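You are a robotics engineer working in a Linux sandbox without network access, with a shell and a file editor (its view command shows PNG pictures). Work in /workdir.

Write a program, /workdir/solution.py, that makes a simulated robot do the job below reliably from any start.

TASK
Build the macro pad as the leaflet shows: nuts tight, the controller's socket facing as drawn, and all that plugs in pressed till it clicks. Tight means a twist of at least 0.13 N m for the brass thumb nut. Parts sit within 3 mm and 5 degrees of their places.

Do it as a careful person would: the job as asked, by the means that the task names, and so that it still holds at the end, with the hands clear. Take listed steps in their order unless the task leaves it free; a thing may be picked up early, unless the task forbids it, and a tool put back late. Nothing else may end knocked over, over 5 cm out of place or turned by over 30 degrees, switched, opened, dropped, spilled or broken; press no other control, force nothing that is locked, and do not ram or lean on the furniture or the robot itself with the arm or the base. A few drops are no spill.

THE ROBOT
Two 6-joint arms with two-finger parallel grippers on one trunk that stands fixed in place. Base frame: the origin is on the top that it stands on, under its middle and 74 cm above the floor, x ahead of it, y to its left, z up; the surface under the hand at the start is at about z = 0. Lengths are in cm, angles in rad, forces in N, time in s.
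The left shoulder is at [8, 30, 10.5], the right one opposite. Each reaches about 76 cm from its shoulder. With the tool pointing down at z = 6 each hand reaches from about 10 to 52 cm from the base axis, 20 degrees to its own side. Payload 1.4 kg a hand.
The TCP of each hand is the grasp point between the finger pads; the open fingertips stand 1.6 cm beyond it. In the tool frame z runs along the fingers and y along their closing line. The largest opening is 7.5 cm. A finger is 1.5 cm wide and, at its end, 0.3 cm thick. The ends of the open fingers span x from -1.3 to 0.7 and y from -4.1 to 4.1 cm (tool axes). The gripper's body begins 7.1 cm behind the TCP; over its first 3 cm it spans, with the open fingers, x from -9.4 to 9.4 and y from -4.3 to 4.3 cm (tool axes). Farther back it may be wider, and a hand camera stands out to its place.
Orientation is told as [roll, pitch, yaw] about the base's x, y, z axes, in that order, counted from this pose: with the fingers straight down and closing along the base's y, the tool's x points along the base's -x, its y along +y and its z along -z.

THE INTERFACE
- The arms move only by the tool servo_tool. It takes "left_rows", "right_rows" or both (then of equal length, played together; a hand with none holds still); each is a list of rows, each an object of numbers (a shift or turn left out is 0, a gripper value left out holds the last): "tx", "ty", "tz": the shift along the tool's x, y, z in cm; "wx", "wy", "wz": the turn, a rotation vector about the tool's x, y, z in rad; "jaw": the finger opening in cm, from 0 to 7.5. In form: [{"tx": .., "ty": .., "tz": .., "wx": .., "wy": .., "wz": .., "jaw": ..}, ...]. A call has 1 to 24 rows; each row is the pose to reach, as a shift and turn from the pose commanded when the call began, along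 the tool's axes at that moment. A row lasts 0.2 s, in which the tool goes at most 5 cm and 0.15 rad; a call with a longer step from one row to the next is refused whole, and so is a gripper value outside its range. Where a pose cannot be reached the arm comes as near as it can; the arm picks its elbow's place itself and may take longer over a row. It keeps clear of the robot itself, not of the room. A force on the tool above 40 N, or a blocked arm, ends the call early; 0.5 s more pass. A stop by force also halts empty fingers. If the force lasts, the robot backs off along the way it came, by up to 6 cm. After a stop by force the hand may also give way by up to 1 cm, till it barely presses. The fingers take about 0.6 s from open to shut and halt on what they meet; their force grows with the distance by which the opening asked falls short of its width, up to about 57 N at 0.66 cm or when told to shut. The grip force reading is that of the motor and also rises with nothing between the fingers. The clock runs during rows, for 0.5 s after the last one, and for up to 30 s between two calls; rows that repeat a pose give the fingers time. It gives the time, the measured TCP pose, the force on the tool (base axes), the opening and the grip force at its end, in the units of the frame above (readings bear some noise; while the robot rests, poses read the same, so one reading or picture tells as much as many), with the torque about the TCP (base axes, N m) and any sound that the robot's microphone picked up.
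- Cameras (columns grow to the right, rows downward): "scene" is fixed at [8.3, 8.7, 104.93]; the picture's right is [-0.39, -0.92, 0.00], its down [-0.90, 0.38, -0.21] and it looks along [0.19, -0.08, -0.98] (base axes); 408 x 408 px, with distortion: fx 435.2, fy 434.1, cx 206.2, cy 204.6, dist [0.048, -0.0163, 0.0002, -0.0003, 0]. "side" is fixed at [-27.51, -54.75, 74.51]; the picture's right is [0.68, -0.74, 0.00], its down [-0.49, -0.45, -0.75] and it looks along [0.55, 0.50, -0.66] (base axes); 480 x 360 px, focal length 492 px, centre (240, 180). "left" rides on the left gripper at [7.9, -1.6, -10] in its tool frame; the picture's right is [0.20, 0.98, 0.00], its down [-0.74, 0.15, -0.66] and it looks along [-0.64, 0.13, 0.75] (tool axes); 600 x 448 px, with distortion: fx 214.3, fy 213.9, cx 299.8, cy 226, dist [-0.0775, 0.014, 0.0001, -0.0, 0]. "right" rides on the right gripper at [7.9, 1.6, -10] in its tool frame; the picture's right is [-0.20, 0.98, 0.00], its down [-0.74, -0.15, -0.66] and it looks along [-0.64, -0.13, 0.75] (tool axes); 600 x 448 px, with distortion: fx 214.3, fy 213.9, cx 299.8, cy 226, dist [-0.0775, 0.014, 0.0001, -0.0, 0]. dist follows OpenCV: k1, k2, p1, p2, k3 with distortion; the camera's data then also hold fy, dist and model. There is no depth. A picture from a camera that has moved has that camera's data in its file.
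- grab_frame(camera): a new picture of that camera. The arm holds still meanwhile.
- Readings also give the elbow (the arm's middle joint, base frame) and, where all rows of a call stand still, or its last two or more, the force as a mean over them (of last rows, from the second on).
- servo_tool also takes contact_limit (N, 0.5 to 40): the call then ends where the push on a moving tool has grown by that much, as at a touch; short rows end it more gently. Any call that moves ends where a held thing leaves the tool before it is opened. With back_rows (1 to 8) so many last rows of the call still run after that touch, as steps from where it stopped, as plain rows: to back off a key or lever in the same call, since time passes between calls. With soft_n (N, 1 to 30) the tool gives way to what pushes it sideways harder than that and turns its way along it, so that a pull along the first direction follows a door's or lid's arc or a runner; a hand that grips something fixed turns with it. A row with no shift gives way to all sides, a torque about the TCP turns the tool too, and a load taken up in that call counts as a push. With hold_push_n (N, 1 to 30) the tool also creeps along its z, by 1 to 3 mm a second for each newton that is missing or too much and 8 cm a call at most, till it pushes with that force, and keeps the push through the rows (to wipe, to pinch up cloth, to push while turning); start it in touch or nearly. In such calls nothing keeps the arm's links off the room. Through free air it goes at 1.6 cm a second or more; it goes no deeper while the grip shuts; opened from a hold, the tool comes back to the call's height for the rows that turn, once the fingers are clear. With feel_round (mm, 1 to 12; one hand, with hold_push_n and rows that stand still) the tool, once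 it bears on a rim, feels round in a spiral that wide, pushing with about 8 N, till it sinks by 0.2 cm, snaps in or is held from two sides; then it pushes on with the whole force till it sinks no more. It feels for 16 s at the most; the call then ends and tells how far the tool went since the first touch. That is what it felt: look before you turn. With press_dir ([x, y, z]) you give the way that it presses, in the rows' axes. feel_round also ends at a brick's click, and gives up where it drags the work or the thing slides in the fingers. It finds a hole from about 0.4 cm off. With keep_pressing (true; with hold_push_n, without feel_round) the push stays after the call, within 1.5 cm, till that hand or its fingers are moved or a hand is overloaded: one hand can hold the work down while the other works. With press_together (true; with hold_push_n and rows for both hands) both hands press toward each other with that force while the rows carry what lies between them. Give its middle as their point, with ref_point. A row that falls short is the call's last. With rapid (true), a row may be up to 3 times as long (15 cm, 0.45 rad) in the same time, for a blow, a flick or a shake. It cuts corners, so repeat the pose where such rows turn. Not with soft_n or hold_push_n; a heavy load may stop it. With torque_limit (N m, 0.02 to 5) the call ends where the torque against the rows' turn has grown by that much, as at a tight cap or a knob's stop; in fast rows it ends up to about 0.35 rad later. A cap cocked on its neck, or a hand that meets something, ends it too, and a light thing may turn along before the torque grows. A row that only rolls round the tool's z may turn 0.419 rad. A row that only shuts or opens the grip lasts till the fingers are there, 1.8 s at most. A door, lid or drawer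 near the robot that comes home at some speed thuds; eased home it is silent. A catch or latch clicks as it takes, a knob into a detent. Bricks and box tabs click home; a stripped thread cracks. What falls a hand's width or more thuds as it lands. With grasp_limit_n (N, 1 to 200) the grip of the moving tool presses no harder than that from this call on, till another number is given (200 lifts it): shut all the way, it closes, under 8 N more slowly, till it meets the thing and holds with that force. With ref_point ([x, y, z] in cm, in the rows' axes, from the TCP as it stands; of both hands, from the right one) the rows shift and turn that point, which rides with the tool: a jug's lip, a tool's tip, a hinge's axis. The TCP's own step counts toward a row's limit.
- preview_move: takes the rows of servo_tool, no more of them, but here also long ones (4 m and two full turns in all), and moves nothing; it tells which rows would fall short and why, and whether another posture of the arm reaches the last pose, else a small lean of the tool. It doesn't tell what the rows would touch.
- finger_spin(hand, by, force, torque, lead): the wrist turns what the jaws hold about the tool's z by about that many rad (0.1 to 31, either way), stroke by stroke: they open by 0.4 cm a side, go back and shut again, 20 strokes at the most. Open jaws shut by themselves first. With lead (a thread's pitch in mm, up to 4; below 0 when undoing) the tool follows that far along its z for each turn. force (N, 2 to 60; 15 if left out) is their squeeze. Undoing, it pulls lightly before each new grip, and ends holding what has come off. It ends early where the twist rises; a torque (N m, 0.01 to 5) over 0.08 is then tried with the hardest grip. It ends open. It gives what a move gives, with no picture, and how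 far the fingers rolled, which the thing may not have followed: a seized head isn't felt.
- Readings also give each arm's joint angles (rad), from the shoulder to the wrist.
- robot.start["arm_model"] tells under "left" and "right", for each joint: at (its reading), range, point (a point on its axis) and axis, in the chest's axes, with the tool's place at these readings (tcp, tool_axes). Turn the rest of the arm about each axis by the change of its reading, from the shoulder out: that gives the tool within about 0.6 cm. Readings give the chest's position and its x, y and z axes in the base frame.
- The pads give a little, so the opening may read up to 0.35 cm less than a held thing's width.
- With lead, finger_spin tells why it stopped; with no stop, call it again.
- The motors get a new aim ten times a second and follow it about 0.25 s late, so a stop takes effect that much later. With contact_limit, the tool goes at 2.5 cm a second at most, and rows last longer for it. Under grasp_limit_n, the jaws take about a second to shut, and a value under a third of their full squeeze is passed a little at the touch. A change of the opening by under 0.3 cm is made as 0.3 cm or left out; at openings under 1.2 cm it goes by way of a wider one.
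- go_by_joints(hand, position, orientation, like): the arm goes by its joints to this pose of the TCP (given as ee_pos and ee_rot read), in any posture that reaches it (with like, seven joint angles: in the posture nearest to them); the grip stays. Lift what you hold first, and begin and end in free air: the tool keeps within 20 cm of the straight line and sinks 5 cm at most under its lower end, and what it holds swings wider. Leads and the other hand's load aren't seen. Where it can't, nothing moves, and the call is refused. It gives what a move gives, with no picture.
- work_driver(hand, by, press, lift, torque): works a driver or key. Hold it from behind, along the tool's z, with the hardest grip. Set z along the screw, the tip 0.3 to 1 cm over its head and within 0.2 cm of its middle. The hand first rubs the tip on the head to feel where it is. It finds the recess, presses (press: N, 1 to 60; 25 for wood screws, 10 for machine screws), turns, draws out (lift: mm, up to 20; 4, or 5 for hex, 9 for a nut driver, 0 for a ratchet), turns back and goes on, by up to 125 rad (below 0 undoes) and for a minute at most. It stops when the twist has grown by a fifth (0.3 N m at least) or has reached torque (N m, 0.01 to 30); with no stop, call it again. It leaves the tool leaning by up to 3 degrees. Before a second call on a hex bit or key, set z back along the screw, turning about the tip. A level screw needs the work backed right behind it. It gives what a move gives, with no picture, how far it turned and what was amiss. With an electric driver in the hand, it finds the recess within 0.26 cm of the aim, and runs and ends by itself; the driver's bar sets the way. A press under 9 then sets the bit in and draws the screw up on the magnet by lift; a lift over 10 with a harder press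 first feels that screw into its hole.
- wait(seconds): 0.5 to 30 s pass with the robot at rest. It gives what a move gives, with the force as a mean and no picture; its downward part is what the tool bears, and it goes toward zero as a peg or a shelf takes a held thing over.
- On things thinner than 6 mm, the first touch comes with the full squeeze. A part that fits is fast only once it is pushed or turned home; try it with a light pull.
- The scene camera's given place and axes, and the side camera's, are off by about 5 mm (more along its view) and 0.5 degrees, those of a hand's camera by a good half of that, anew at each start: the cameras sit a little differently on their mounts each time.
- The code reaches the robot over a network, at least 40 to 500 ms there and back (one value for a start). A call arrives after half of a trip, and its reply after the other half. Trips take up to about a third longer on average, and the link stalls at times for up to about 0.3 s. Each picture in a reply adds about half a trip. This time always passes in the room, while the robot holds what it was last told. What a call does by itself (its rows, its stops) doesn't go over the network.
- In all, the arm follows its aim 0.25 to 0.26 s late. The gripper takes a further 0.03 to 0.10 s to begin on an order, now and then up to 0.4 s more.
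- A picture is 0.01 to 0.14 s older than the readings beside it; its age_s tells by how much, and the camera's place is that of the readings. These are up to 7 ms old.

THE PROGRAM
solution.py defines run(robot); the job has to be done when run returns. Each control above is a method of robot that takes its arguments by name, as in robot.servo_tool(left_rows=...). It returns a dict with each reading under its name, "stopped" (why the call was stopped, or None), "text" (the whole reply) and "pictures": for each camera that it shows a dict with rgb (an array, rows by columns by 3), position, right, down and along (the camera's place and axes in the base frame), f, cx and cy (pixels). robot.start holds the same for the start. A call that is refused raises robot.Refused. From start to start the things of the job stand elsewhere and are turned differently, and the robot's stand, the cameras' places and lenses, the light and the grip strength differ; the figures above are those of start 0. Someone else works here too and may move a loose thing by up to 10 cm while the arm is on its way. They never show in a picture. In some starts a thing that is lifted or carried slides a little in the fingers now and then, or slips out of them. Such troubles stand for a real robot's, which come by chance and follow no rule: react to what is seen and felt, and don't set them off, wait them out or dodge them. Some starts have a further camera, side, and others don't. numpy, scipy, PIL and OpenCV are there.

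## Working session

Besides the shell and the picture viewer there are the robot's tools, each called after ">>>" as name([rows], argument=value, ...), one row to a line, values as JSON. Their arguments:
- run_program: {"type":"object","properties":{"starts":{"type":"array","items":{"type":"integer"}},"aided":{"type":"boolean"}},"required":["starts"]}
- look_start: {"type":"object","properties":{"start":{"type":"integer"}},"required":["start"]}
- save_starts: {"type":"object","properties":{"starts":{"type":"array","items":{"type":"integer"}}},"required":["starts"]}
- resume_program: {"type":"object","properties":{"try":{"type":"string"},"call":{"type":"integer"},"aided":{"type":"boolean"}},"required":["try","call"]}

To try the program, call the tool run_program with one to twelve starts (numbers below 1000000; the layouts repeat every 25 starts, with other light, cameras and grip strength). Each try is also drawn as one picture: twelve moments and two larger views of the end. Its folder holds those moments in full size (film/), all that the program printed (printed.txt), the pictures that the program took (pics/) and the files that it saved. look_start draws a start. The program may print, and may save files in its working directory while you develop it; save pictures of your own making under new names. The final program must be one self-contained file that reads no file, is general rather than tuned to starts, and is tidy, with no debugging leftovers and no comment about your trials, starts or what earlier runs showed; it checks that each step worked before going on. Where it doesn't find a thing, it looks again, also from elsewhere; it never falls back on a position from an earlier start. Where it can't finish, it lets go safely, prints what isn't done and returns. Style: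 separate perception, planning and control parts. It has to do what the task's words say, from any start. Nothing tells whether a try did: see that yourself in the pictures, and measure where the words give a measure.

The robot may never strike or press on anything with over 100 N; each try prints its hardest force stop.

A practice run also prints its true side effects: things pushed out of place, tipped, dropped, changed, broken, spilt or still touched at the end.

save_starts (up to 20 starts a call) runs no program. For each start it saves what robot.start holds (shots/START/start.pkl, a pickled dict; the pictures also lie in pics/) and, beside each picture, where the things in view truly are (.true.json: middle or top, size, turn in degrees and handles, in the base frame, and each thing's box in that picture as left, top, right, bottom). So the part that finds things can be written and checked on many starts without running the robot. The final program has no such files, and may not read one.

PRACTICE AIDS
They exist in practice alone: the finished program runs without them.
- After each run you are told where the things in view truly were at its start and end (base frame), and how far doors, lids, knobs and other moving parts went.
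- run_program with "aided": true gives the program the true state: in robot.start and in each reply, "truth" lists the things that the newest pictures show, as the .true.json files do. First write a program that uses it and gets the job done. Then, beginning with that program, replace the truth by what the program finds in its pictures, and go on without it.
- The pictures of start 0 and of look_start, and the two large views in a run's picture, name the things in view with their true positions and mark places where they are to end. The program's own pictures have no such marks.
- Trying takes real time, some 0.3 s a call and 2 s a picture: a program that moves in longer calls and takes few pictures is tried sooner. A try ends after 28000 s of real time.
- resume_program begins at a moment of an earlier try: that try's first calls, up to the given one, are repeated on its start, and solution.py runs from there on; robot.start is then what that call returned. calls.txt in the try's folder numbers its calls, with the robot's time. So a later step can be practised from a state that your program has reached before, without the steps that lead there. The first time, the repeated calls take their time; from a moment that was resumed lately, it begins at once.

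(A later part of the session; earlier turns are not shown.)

View /workdir/v/a.png

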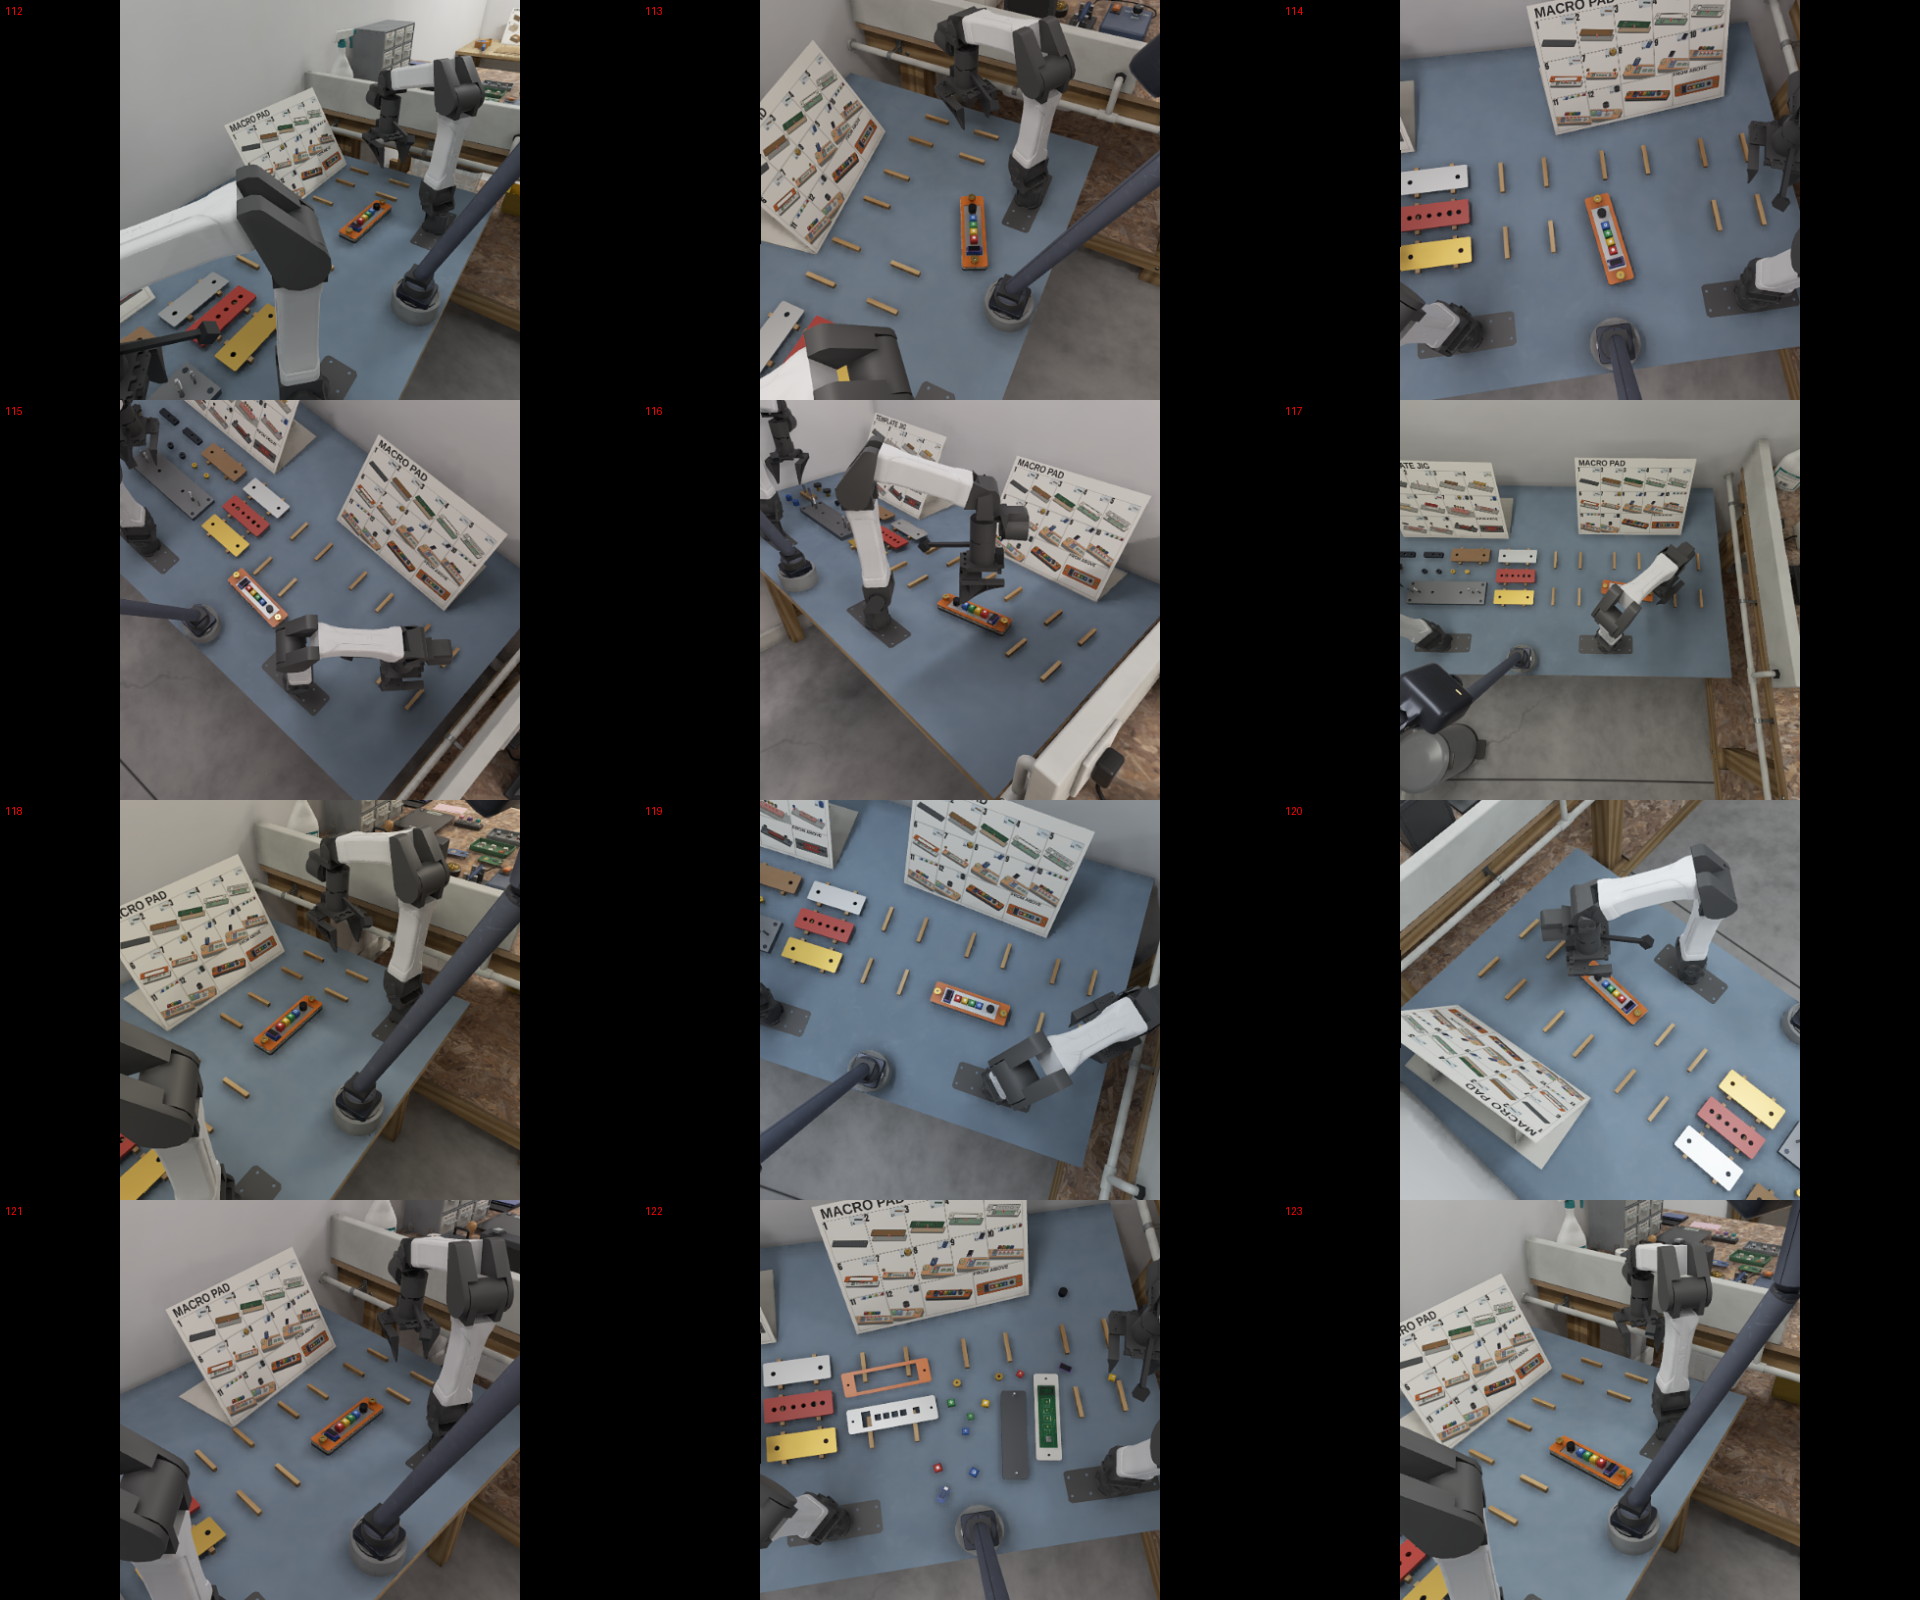

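>>> run_program(starts=[122], aided=true)

```text
start 122: the program ran to its end; ended at 208 s after 137 calls; force stops 0; side effects: none; picture: runs/070_start122/film.png
truly, at the start (base frame, cm): macro pad base middle [18.8, -14.0, 1.6], turned -174.0 degrees; cork sheet middle [39.6, -8.0, 1.3], turned -90.0 degrees; green circuit board middle [21.9, -30.8, 2.3], turned 106.0 degrees; white spacer middle [40.1, -30.8, 1.3], turned -87.0 degrees; macro pad switch plate middle [27.3, 15.2, 1.4], turned -88.0 degrees; orange top frame middle [36.4, 15.6, 0.8], turned -87.0 degrees; brass thumb nut middle [32.7, -9.8, 0.7], turned 1.0 degrees; brass thumb nut middle [32.6, -0.1, 0.7], turned -76.0 degrees; blue controller board middle [8.4, 6.4, 0.6], turned -125.0 degrees; small display middle [32.7, -25.3, 0.5], turned -34.0 degrees; red key switch middle [32.7, -14.8, 0.8], turned -130.0 degrees; yellow key switch middle [28.7, -35.3, 0.8], turned -122.0 degrees; green key switch middle [24.5, -2.0, 0.8], turned 2.0 degrees; blue key switch middle [21.3, -0.4, 0.8], turned -99.0 degrees; red keycap middle [14.2, 6.8, 0.6], turned 11.0 degrees; yellow keycap middle [27.1, -5.8, 0.6], turned -112.0 degrees
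truly, at the end (base frame, cm): macro pad base middle [19.0, -11.1, 1.6], turned 171.0 degrees; cork sheet middle [19.0, -11.1, 1.0], turned 171.0 degrees; green circuit board middle [19.0, -11.1, 2.1], turned -9.0 degrees; white spacer middle [19.0, -11.1, 1.3], turned 171.0 degrees; macro pad switch plate middle [27.3, 15.2, 1.4], turned -88.0 degrees; orange top frame middle [36.4, 15.6, 0.8], turned -87.0 degrees; brass thumb nut middle [32.7, -9.8, 0.7], turned 1.0 degrees; brass thumb nut middle [32.6, -0.1, 0.7], turned -76.0 degrees; blue controller board middle [8.4, 6.4, 0.6], turned -125.0 degrees; small display middle [32.7, -25.3, 0.5], turned -34.0 degrees; red key switch middle [32.7, -14.8, 0.8], turned -130.0 degrees; yellow key switch middle [28.7, -35.3, 0.8], turned -122.0 degrees; green key switch middle [24.5, -2.0, 0.8], turned 2.0 degrees; blue key switch middle [21.3, -0.4, 0.8], turned -99.0 degrees; red keycap middle [14.2, 6.8, 0.6], turned 11.0 degrees; yellow keycap middle [27.1, -5.8, 0.6], turned -112.0 degrees
```

```bash
cd /workdir; cut -c1-210 runs/070*/log.txt; cat src/34_atlas.py
```

```text
   0.0 c0 ===== 0 look round (real 0 s, cpu 0)
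  69.9 c37 tour 18 views
  69.9 c37 table -45.0 30 leaflet 49.0
  69.9 c37 plates top  [36.32 15.71  0.97] y93 t14.7 n9; swit [27.31 15.29  1.5 ] y-88 t0.2 n9; circ [ 21.85 -30.87   1.32] y106 t0.1 n9; spac [ 40.04 -30.84   1.45] y93 t0.1 n10; cork [39.61 -8.    1.4 ] y90 t
  69.9 c37 finds yellow keycap 0.98 [27. -6.]; green keycap 0.97 [28.  2.]; red keycap 0.97 [14.  7.]; red switch 0.94 [ 33. -15.]; knob 0.94 [ 52. -28.]; green switch 0.93 [24. -2.]; blue keycap 0.93 [12. -1.]
  69.9 c37 ===== 1 set up the base (real 80 s, cpu 15)
  69.9 c37 take base [ 18.7  -14.02   0.89] y6 t0.0 right cost 0.1 yaw 0 at [0.   0.   0.67] pitch 0 fit=True touch=True
  86.4 c39   confirm [ 0.02  0.08  0.07 -0.3   0.54  0.41] true-bel [ 0.08 -0.06 -0.07] dy-1 tilt0 []
  97.2 c51   in hand ok 89/90 [ 0.04 -0.02  0.05 -1.39 -0.75  0.26] true-bel [ 0.13  0.11 -0.05] dy-0 tilt1
  97.2 c51   taken w5.59 gf58.9 F[-0.7, 0.0, -6.5] held [-0.07 -0.02 -0.12  1.39 -0.75 -0.26] true-bel [ 0.12  0.1  -0.04] dy-0 tilt1
  97.2 c51 put base [ 19.   -11.     0.89] y-9 t0.0
 104.7 c58   put [ 18.86 -11.03   0.89] y-9 t0.0 true-bel [ 0.14 -0.07  0.  ] dy-0 tilt0
 104.7 c58 ===== 2 lay the cork sheet (real 120 s, cpu 21)
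 104.7 c58 take cork sheet [39.61 -7.99  1.39] y90 t0.1 right cost 0.2 yaw 0 at [0.   0.   0.96] pitch 0 fit=True touch=False
 113.6 c60   confirm [-0.06 -0.01  0.02 -0.29  0.11 -0.22] true-bel [-0.02  0.05 -0.01] dy0 tilt0 []
 123.1 c71   in hand ok 100/104 [ 0.    0.01 -0.08  0.36 -0.16 -0.1 ] true-bel [-0.01  0.09 -0.08] dy0 tilt0
 123.1 c71   taken w5.55 gf15.6 F[1.9, 1.9, 0.7] held [-0.    0.01  0.13 -0.36 -0.16  0.1 ] true-bel [-0.01  0.09 -0.09] dy0 tilt0
 126.9 c73   in hand ok 100/104 [-0.   -0.01 -0.   -0.07  0.02  0.05] true-bel [-0.04 -0.08  0.07] dy0 tilt0
 126.9 c73   pad 95/95 good=True [ 0.25  0.13 -0.04  0.09]
 138.1 c79   wiggle [ 0.2   0.   -0.26 -0.08 -0.15 -0.08] w5.55 gf15.6 F[-0.2, -0.3, 0.0]
 143.6 c80   wiggle [ 0.26  0.07 -0.54 -0.43 -0.32 -0.02] w5.55 gf15.9 F[0.1, 0.0, 0.3]
 144.6 c82   in hand ok 97/104 [-0.   -0.01 -0.01 -0.35  0.39  0.  ] true-bel [-0.06 -0.03  0.  ] dy-0 tilt0
 144.6 c82   thread True (0, 0) [ 0.24  0.07  1.6   0.07  0.02 -0.12] w5.55 gf15.6 F[-1.5, -0.3, 0.5]
 147.9 c86   laid True 131/135 [-0.07 -0.12  0.04 -0.53 -0.06 -0.21] true-bel [-0.02 -0.07  0.05] dy-0 tilt0
 147.9 c86 ===== 3 lay the circuit board (real 194 s, cpu 23)
 149.9 c88   permits True right cost 1.7 yaw 0 lean [-0. -0.] z 1.7 
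 149.9 c88 take circuit board [ 21.82 -30.89   1.31] y106 t0.1 right cost 1.7 yaw 0 at [5.4  0.   1.73] pitch 0 fit=True touch=False
 154.1 c90   confirm [ 0.09  0.01  0.02  0.35  0.68 -0.23] true-bel [ 0.11 -0.01  0.04] dy-0 tilt0 []
 162.3 c100   in hand ok 52/67 [ 0.05 -0.06 -0.13  0.8   1.11 -0.55] true-bel [ 0.14 -0.07 -0.  ] dy0 tilt1
 162.3 c100   taken w1.06 gf58.5 F[-0.3, -0.3, -0.6] held [-0.01 -0.06  0.11 -0.8   1.11  0.55] true-bel [ 0.14 -0.07 -0.  ] dy0 tilt1
 168.1 c102   in hand ok 67/67 [ 0.1   0.01 -0.01  0.02 -0.39  0.21] true-bel [-0.09  0.02 -0.  ] dy0 tilt1
 168.1 c102   pad 86/90 good=True [ 0.05  0.03 -0.05 -0.09]
 173.3 c107   in hand ok 68/68 [ 0.02  0.    0.06  0.48 -0.17 -0.08] true-bel [-0.01 -0.06  0.11] dy-0 tilt0
 173.3 c107   thread True (0, 0) [-0.01  0.    1.22 -0.57  0.12 -0.18] w1.06 gf58.9 F[-0.3, -0.2, 0.9]
 176.9 c111   laid True 75/83 [-0.11 -0.12  0.04 -0.2   0.36 -0.32] true-bel [-0.06 -0.06  0.08] dy-0 tilt0
 176.9 c111 ===== 4 lay the spacer (real 230 s, cpu 24)
 176.9 c111 take spacer [ 40.01 -30.84   1.43] y93 t0.1 right cost 0.2 yaw 0 at [0.   0.   0.96] pitch 0 fit=True touch=False
 182.2 c113   confirm [-0.13 -0.01  0.03 -0.23  0.05  0.  ] true-bel [ 0.08  0.17 -0.06] dy0 tilt0 []
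 192.1 c124   in hand ok 173/197 [-0.16 -0.01  0.01  0.14 -0.41 -0.  ] true-bel [ 0.1   0.13 -0.08] dy0 tilt0
 192.1 c124   taken w5.57 gf12.1 F[-0.2, -0.8, 0.2] held [ 0.02 -0.01  0.21 -0.14 -0.41  0.  ] true-bel [ 0.1   0.13 -0.08] dy0 tilt0
 196.2 c126   in hand ok 190/196 [ 0.01  0.   -0.    0.17  0.05  0.01] true-bel [ 0.13 -0.05  0.01] dy0 tilt0
 196.2 c126   pad 91/104 good=True [ 0.01 -0.   -0.06 -0.01]
 202.2 c132   in hand ok 182/197 [-0.   -0.01  0.01 -0.22 -0.57  0.04] true-bel [ 0.1  -0.03 -0.01] dy-0 tilt0
 202.2 c132   thread True (0, 0) [-0.03 -0.09  0.96  0.17 -0.62 -0.15] w5.57 gf12.4 F[0.2, -0.6, 0.1]
 205.4 c136   laid True 218/231 [-0.04 -0.18  0.09 -0.24 -0.16 -0.41] true-bel [ 0.05 -0.11  0.01] dy-0 tilt0
 208.2 c137 end real 277 s
# ================================================================ perception: the arms' errors

TIE_HEIGHT = 1.0
VIEW_NOISE = np.array([0.04] * 3 + [0.0025] * 3)      # what the arm's model leaves open in any one view


def tie_points(views):
    """Corners that two views both show: (view, other view, pixels in the one, pixels in the other)."""
    grid, half, reach = Grid(0.2, (-4, 50), (-90, 50)), 10, 18
    points, maps = grid.points(TIE_HEIGHT), []
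    for view in views:
        pixels = view.project(points)
        clear = view.shows(pixels, 3) & (view.sharpness(points) > 3.5)
        flat = np.clip(sample(view.rgb, pixels), 0, 255).astype(np.uint8) * clear[..., None]
        clear = cv2.erode(clear.astype(np.uint8), np.ones((2 * half + 1,) * 2), borderValue=0)
        strength = sum(cv2.cornerMinEigenVal(np.ascontiguousarray(flat[..., c]), 7) for c in range(3)) * clear
        peaks = np.argwhere((strength == cv2.dilate(strength, np.ones((15, 15)))) & (strength > 1.5e-3))
        maps.append((flat, clear, peaks))
        view.forget()
    ties = []
    for i, j in itertools.combinations(range(len(views)), 2):
        (flat, _, peaks), (other, clear, _), pairs = maps[i], maps[j], []
        for row, column in peaks[clear[tuple(peaks.T)] > 0]:
            top, left = max(row - half - reach, 0), max(column - half - reach, 0)
            patch = flat[row - half:row + half + 1, column - half:column + half + 1]
            score = cv2.matchTemplate(other[top:row + half + reach + 1, left:column + half + reach + 1],
                                      patch, cv2.TM_CCOEFF_NORMED)
            _, best, _, at = cv2.minMaxLoc(score)
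            if best > 0.7 and cv2.circle(score, at, 6, -1, -1).max() < best - 0.08:
                pairs.append([(column, row), (left + at[0] + half, top + at[1] + half)])
        if pairs:
            places = np.insert(grid.place(pairs), 2, TIE_HEIGHT, -1)
            ties.append((views[i], views[j], views[i].project(places[:, 0]), views[j].project(places[:, 1])))
    return ties


class Landmark:
    """A plate that stays where it is while views are taken of it."""

    def __init__(self, frame, rest_heights=()):
        self.frame, self.rest_heights, self.sightings = frame, rest_heights, []


class Atlas:
    """Finds the arms' errors, and the landmarks' poses with them, from what the views agree on."""

    def __init__(self, bodies):
        self.bodies, self.views, self.landmarks = bodies, [], []
        self.size = len(Body.SPREAD)

    def _span(self, view):
        first = self.bodies.index(view.body) * self.size
        return slice(first, first + self.size)

    def _step(self, curvature, slope):
        """Adds what is known of the errors beforehand, and moves them to where all agrees best."""
        count = len(self.bodies) * self.size
        firmness = np.tile(Body.SPREAD ** -2, len(self.bodies))
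        curvature[np.arange(count), np.arange(count)] += firmness
        slope[:count] += firmness * np.concatenate([body.errors for body in self.bodies])
        for index, body in enumerate(self.bodies):      # straight ahead of an arm, its readings are out by millimetres only
            span, ahead = slice(index * self.size, (index + 1) * self.size), np.r_[body.chain.foot + [34, 0], 12]
            effect = (adjoint(shifted(*-ahead)) @ body.error_twists(tool_pose(ahead)))[:3]
            curvature[span, span] += effect.T @ effect / 0.5 ** 2
            slope[span] += effect.T @ (body.hand(tool_pose(ahead))[:3, 3] - ahead) / 0.5 ** 2
        step = -np.linalg.solve(curvature, slope)
        for body, change in zip(self.bodies, step[:count].reshape(-1, self.size)):
            body.errors += change
        for view in self.views:
            view.update()
        return step[count:]

    def settle_ties(self, ties):
        """A first calibration, to a few millimetres."""
        count = len(self.bodies) * self.size
        for scale in (2.0, 1.2, 0.8, 0.5, 0.35, 0.25, 0.2):
            twists = {id(view): view.body.error_twists(view.reading) for view in self.views}
            curvature, slope = np.zeros((count, count)), np.zeros(count)
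            for first, second, *pixels in ties:
                gap, parallax, effect = 0, 0, np.zeros((len(pixels[0]), 2, count))
                for view, seen, sign in zip((first, second), pixels, (1, -1)):
                    spot = view.on_plane(seen, TIE_HEIGHT)
                    lean = (spot - view.camera[:3, 3])[:, :2] / (TIE_HEIGHT - view.camera[2, 3])
                    twist = twists[id(view)]
                    moved = twist[:3] + np.cross(twist[3:].T, spot[:, None]).transpose(0, 2, 1)
                    effect[:, :, self._span(view)] += sign * (moved[:, :2] - lean[:, :, None] * moved[:, 2:])
                    gap, parallax = gap + sign * spot[:, :2], parallax + sign * lean
                firm = np.linalg.inv(scale ** 2 * np.eye(2) + 0.6 ** 2 * parallax[:, :, None] * parallax[:, None])
                firm /= 1 + np.einsum("ni,nij,nj->n", gap, firm, gap)[:, None, None]
                curvature += np.einsum("nia,nib->ab", effect, firm @ effect, optimize=True)
                slope += np.einsum("nia,nij,nj->a", effect, firm, gap)
            self._step(curvature, slope)

    def settle(self, rounds=3):
        """The fine calibration, from the plates' outlines."""
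        count = len(self.bodies) * self.size
        total = count + 6 * len(self.landmarks)
        twists = {id(view): view.body.error_twists(view.reading) for view in self.views}
        for _ in range(rounds):
            curvature, slope = np.zeros((total, total)), np.zeros(total)
            for index, mark in enumerate(self.landmarks):
                own = slice(count + 6 * index, count + 6 * index + 6)
                into_mark = adjoint(inverse(mark.frame))
                for sighting in mark.sightings:
                    firm, pull = sighting.linearised(mark.frame)
                    span, effect = self._span(sighting.view), -into_mark @ twists[id(sighting.view)]
                    curvature[own, own] += firm
                    curvature[own, span] += firm @ effect
                    curvature[span, own] += effect.T @ firm
                    curvature[span, span] += effect.T @ firm @ effect
                    slope[own] += pull
                    slope[span] += effect.T @ pull
                firm, pull = resting(mark.frame, mark.rest_heights)
                curvature[own, own] += firm
                slope[own] += pull
            for mark, step in zip(self.landmarks, self._step(curvature, slope).reshape(-1, 6)):
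                mark.frame = mark.frame @ twisted(step)


def resting(frame, heights):
    """Curvature and slope that draw a plate that is nearly level to the nearest height at which it can rest."""
    gap = np.zeros(6)
    spread = np.array([3.0, 3.0, 3.0, 0.5, 0.5, 0.5])
    if len(heights) and tilt_of(frame) < 0.06:
        lean = frame[:3, :3].T @ UP
        gap[2:5] = min((frame[2, 3] - height for height in heights), key=abs), lean[1], -lean[0]
        spread[2:5] = 0.03, 0.004, 0.002
    firm = np.diag(1 / (spread ** 2 + gap ** 2))
    return firm, firm @ gap
```

```bash
cd /workdir && cat runs/069_start122/pics/124_right.json; echo; cat src/30_view.py | sed -n 1,256p; cat rec.py ck.py
```

```text
{"position": [16.89, -8.73, 16.41], "right": [0.3718, 0.9282, 0.0167], "down": [0.6966, -0.2908, 0.6558], "along": [0.6136, -0.2322, -0.7547], "f": 214.3, "cx": 299.8, "cy": 226.0, "fy": 213.9, "dist": [-0.0775, 0.014, 0.0001, -0.0, 0], "model": "radial", "age_s": 0.023}
# ================================================================ perception: pictures

TABLE_RGB = np.array([95.0, 105.0, 115.0])      # every picture is balanced to give the table this colour
BARE, TAKEN = 1, 2                              # what a pixel shows: the table, or something on it
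ROUND = np.linspace(0, 2 * math.pi, 16, endpoint=False)

# A finger, as corners of slices across it: x from, x to, thickness, z.
WIDE_OPEN, FINGERTIP = 7.5, 1.56
FINGER_SLICES = ((-0.55, 0.61, 0.28, FINGERTIP), (-2.53, 0.69, 0.65, -0.9), (-6.2, 0.8, 2.6, -5.3), (-7.0, 0.8, 2.6, -7.0))


def finger_corners(opening, side):
    return np.array([(x, side * (opening / 2 + y), z) for far, near, thick, z in FINGER_SLICES
                     for x in (far, near) for y in (0, thick)])


def box_corners(xs, ys, zs):
    return np.array([(x, y, z) for x in xs for y in ys for z in zs], float)


class Lens:
    def __init__(self, picture):
        self.focal = np.array([picture["f"], picture.get("fy", picture["f"])])
        self.middle = np.array([picture["cx"], picture["cy"]])
        self.bend = np.array(picture.get("dist", [0.0] * 5))[:2]
        self.height, self.width = picture["rgb"].shape[:2]

    def _stretch(self, flat):
        square = np.minimum((flat * flat).sum(-1, keepdims=True), 4.0)
        return 1 + self.bend[0] * square + self.bend[1] * square ** 2

    def project(self, points):
        """Pixels of points in the camera's frame; what lies behind it lands far outside."""
        flat = points[..., :2] / np.maximum(points[..., 2:], 1e-2)
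        return flat * self._stretch(flat) * self.focal + self.middle

    def rays(self, pixels):
        bent = (np.asarray(pixels, float) - self.middle) / self.focal
        flat = bent
        for _ in range(8):
            flat = bent / self._stretch(flat)
        return np.concatenate([flat, np.ones_like(flat[..., :1])], -1)


def sample(image, pixels, method=cv2.INTER_LINEAR, border=cv2.BORDER_REPLICATE):
    """The image's values at pixels of any array shape."""
    grid = np.clip(pixels, -1e4, 1e4).astype(np.float32)
    shape = grid.shape[:-1]
    if grid.ndim != 3:
        grid = grid.reshape(-1, 1, 2)
    return cv2.remap(image, grid, None, method, borderMode=border).reshape(shape + image.shape[2:])


def tones(rgb):
    """Brightness, warmth (red over blue) and greenness, as logarithms; the table's are all 0."""
    r, g, b = np.moveaxis(np.log((rgb + 10) / (TABLE_RGB + 10).astype(np.float32)), -1, 0)
    return np.stack([(r + g + b) / 3, r - b, g - (r + b) / 2], -1)


def hue(rgb):
    """Blueness and greenness, as logarithms."""
    r, g, b = np.moveaxis(np.log(rgb), -1, 0)
    return np.stack([b - r, g - (r + b) / 2], -1)


def fill_hull(image, pixels, value):
    if len(pixels) > 2:
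        corners = np.round(np.clip(pixels, -2000, 2000) * 8).astype(np.int32)
        cv2.fillConvexPoly(image, cv2.convexHull(corners), value, shift=3)


def beside_gripper(lens, body, opening, *held):
    """The pixels of a hand's camera that its own gripper, and the solids that it holds, leave free."""
    to_camera = inverse(body.camera_in_hand())
    solids = [box_corners((-8, -0.1), (-4.7, 4.7), (-6.9, -9.5)), box_corners((-8, -1), (-4, 4), (-9, -15)), *held]
    for side in (-1, 1):
        corners = finger_corners(opening, side)
        solids += [corners[i:i + 8] for i in (0, 4, 8)]
    free = np.ones((lens.height, lens.width), np.uint8)
    for corners in solids:
        fill_hull(free, lens.project(carry(to_camera, corners)), 0)
    return free


class View:
    """A picture of a hand's camera, with the arm's state when it was taken."""

    def __init__(self, picture, body, reading, opening, robot_balls=(), last_table=None):
        self.body, self.reading, self.opening = body, reading, opening
        self.lens = Lens(picture)
        self.raw = picture["rgb"]
        self.robot_balls = robot_balls
        self.shows_load = False      # whether what the hand holds was made out in it
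        self.update()
        self.mask_robot()
        self.table = self._table_colour(last_table)

    def update(self):
        """Takes up the arm's latest calibration."""
        self.hand = self.body.hand(self.reading)
        self.camera = self.hand @ self.body.camera_in_hand()

    def mask_robot(self):
        self.free = beside_gripper(self.lens, self.body, self.opening)
        self.forget()
        for ball in self.robot_balls:
            middle = carry(inverse(self.camera), ball[:3])
            if middle[2] > 0.3 * ball[3] and norm(middle) > 1.2 * ball[3]:
                first = unit(cross(middle, [1.0, 0.1, 0]))
                second = unit(cross(middle, first))
                rim = middle + ball[3] * (np.outer(np.cos(ROUND), first) + np.outer(np.sin(ROUND), second))
                fill_hull(self.free, self.lens.project(rim[rim[:, 2] > 0.5]), 0)

    def mask_solid(self, corners):
        """Leaves out what a convex thing hides."""
        fill_hull(self.free, self.project(corners), 0)
        self.forget("clearance", "ground")

    def _table_colour(self, last):
        """The table's colour in this picture: near the last one if that is known, else the bluest of the common colours."""
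        small = cv2.resize(self.raw, None, fx=0.25, fy=0.25, interpolation=cv2.INTER_AREA).astype(float) + 1
        rgb = small[(cv2.resize(self.free, small.shape[1::-1], interpolation=cv2.INTER_NEAREST) > 0) & (small[..., 1] > 45)]
        if last is None:
            counts, blues, greens = np.histogram2d(*hue(rgb).T, [np.arange(-0.2, 0.8, 0.01), np.arange(-0.2, 0.2, 0.01)])
            counts = cv2.GaussianBlur(counts, (0, 0), 1.5)
            blue, green = np.argwhere((counts == cv2.dilate(counts, np.ones((13, 13)))) & (counts > 0.4 * counts.max()))[-1]
            return np.median(rgb[(np.abs(hue(rgb) - [blues[blue], greens[green]]) < 0.04).all(1)], 0)
        like = (np.abs(hue(rgb) - hue(last)) < 0.04).all(1)
        return np.median(rgb[like], 0) if like.sum() > 0.05 * small[..., 0].size else last

    def rgb(self):
        return cv2.GaussianBlur(self.raw.astype(np.float32), (0, 0), 0.7) * (TABLE_RGB / self.table).astype(np.float32)

    def tones(self):
        return tones(cv2.GaussianBlur(self.rgb, (0, 0), 0.7))

    def clearance(self):
        """Each pixel's distance from the gripper and from the picture's border."""
        framed = cv2.copyMakeBorder(self.free, 1, 1, 1, 1, cv2.BORDER_CONSTANT, value=0)
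        return cv2.distanceTransform(framed, cv2.DIST_L2, 3)[1:-1, 1:-1]

    def ground(self):
        """For each pixel BARE, TAKEN, or 0 if it does not tell."""
        bare, shown = table_like(self.tones), self.clearance > 3
        return sum(value * cv2.erode((where & shown).astype(np.uint8), np.ones((2, 2))) for value, where in ((BARE, bare), (TAKEN, ~bare)))

    def ground_at(self, points):
        return sample(self.ground, self.project(points), cv2.INTER_NEAREST, cv2.BORDER_CONSTANT) * (self.sharpness(points) > 4)

    def forget(self, *names):
        """Frees the working copies of the picture; they are made again when needed."""
        for name in names or ("rgb", "tones", "clearance"):
            self.__dict__.pop(name, None)

    def retire(self):
        """Frees the picture; only where it shows bare table is kept."""
        self.ground = self.ground
        self.forget("raw", "free", "rgb", "tones", "clearance")

    def project(self, points):
        return self.lens.project(carry(inverse(self.camera), points))

    def shows(self, pixels, margin=2.0):
        return sample(self.clearance, pixels, cv2.INTER_NEAREST, cv2.BORDER_CONSTANT) > margin

    def on_plane(self, pixels, height):
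        """Where the rays through these pixels meet a level plane; far away if they do not."""
        rays, eye = self.lens.rays(pixels) @ self.camera[:3, :3].T, self.camera[:3, 3]
        return eye + rays * (height - eye[2]) / np.minimum(rays[..., 2:], -1e-3)

    def sharpness(self, points):
        return level_sharpness(self.lens, self.camera, points)


def finger_rims(opening):
    """Points along the outlines of both fingertips as the hand's camera sees them, and the outlines' directions."""
    points, ways = [], []
    for side in (-1, 1):
        corners = finger_corners(opening, side)[[7, 3, 2, 0, 4]]
        for start, end, count in zip(corners, corners[1:], (8, 3, 3, 8)):
            points += [start + share * (end - start) for share in np.linspace(0.2, 0.8, count)]
            ways += [side * (end - start)] * count
    return np.array(points), np.array(ways)


def camera_shift(views):
    """How far a hand's camera is from its stated place, judged by where its views show the fingertips."""
    grey = np.median([view.rgb.mean(-1) for view in views], 0).astype(np.float32)
    points, ways = finger_rims(views[0].opening)
    shift = np.zeros(3)

    def seen(local):
        return views[0].lens.project(carry(inverse(views[0].body.mount), local - shift))

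    for reach in (9, 7, 4, 2, 2):
        pixels, offsets = seen(points), np.arange(-reach, reach + 0.1, 0.25)
        along = unit(seen(points + 0.01 * ways) - pixels)
        across = np.c_[-along[:, 1], along[:, 0]]
        profiles = sample(grey, pixels[:, None] + across[:, None] * offsets[:, None], cv2.INTER_CUBIC)
        gaps = offsets[np.gradient(profiles, axis=1).argmax(1)]
        effect = np.stack([((seen(points - 1e-3 * axis) - pixels) * across).sum(1) / 1e-3 for axis in np.eye(3)], 1)
        step = np.zeros(3)
        for _ in range(5):
            weighed = effect.T / ((reach / 6) ** 2 + (gaps - effect @ step) ** 2)
            step = np.linalg.solve(weighed @ effect + np.eye(3) / 0.3 ** 2, weighed @ gaps - shift / 0.3 ** 2)
        shift = shift + step
    return shift


def level_sharpness(lens, camera, points):
    """Pixels per cm with which a camera sees a level surface at these points."""
    local = carry(inverse(camera), points)
    return lens.focal[0] * np.sqrt(np.abs(camera[2, 3] - points[..., 2]) / np.maximum(local[..., 2], 1.0) ** 3)


def table_like(tone):
    """Bare table, shadows included."""
    light, warm, green = np.moveaxis(tone, -1, 0)
    return (np.abs(warm) < 0.085) & (np.abs(green) < 0.055) & (light > -0.6) & (light < 0.4)


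class Grid:
    """Cells over the table; rows run along x, columns along y."""

    def __init__(self, step, xs=(-8, 64), ys=(-100, 50)):
        self.step, self.corner = step, np.array([xs[0], ys[0]], float)
        self.x, self.y = np.meshgrid(np.arange(*xs, step), np.arange(*ys, step), indexing="ij")
        self.shape = self.x.shape

    def points(self, height):
        return np.stack([self.x, self.y, np.full(self.shape, float(height))], -1)

    def pixels(self, points):
        return ((np.asarray(points)[..., :2] - self.corner) / self.step)[..., ::-1]

    def place(self, pixels):
        return np.asarray(pixels, float)[..., ::-1] * self.step + self.corner


def mosaic(views, grid, height):
    """The views' colours on a level plane, each cell from the view that shows it best, and how well."""
    points = grid.points(height)
    rgb, best = np.zeros(grid.shape + (3,), np.float32), np.zeros(grid.shape, np.float32)
    for view in views:
        pixels = view.project(points)
        worth = view.sharpness(points) * view.shows(pixels, 4)
        worth *= (view.camera[2, 3] - height) / np.linalg.norm(points - view.camera[:3, 3], axis=-1)
        better = worth > best
        rgb[better], best[better] = sample(view.rgb, pixels)[better], worth[better]
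    return rgb, best


from lib import *
from dev import *
np.set_printoptions(suppress=True,linewidth=200,precision=2)
NAMED={t.name:t for t in LAYERS+PARTS}; NAMED.update({f'{p.name}#{i}': t for p in PARTS for i, t in enumerate(p.toppled)})
def recs(run):
    f=open(glob.glob(f'/workdir/runs/{run}')[0]+'/recs.pkl','rb'); o=[]
    while True:
        try: o.append(pickle.load(f))
        except Exception: return o
def start(s): return pickle.load(open(f'/workdir/shots/{s%25}/start.pkl','rb'))
def views_of(run, s, calibrated=True):
    """Views of a dev run, rebuilt from its pictures and records"""
    d=glob.glob(f'/workdir/runs/{run}')[0]; R=recs(run); S=start(s)
    fs=sorted((f[:-4] for f in glob.glob(d+'/pics/*.png') if not f.split('/')[-1].startswith('000')),key=lambda f:int(f.split('/')[-1].split('_')[0]))
    B={k:Body(k,S) for k in ('left','right')}; out=[]
    class Lazy:
        def __len__(s): return min(len(R),len(fs))
        def __getitem__(s,i):
            if i>=len(s): raise IndexError
            r=R[i]; b=Body(r['side'],S); b.errors=r['errors']; b.mount=r['mount']; assert fs[i].endswith(r['side'])
            v=View(loadpic(fs[i]),b,r['reading'],r['opening'],r['balls'],r['table']); v.rec=r; v.file=fs[i]; return v
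    return Lazy()
from rec import *
import lib, gzip, time
D_worth=[0]
def load(run, step):
    class U(pickle.Unpickler):
        def persistent_load(self, k): return None if k == 'robot' else NAMED[k]
        def find_class(self, m, n): return getattr(lib,n) if isinstance(getattr(lib,n.split('.')[0],None), type) and '.' not in n else super().find_class(m, n)
    return U(gzip.open(f'/workdir/runs/{run}/'+(f'step{step:02}' if step!='last' else 'last')+'.pkl.gz')).load()
def show(f): return f"{f[:3,3]} y{np.degrees(yaw_of(f)):.0f} t{np.degrees(tilt_of(f)):.1f}"
setattr(lib.Handler,'<lambda>',lib.Handler.permits)
```

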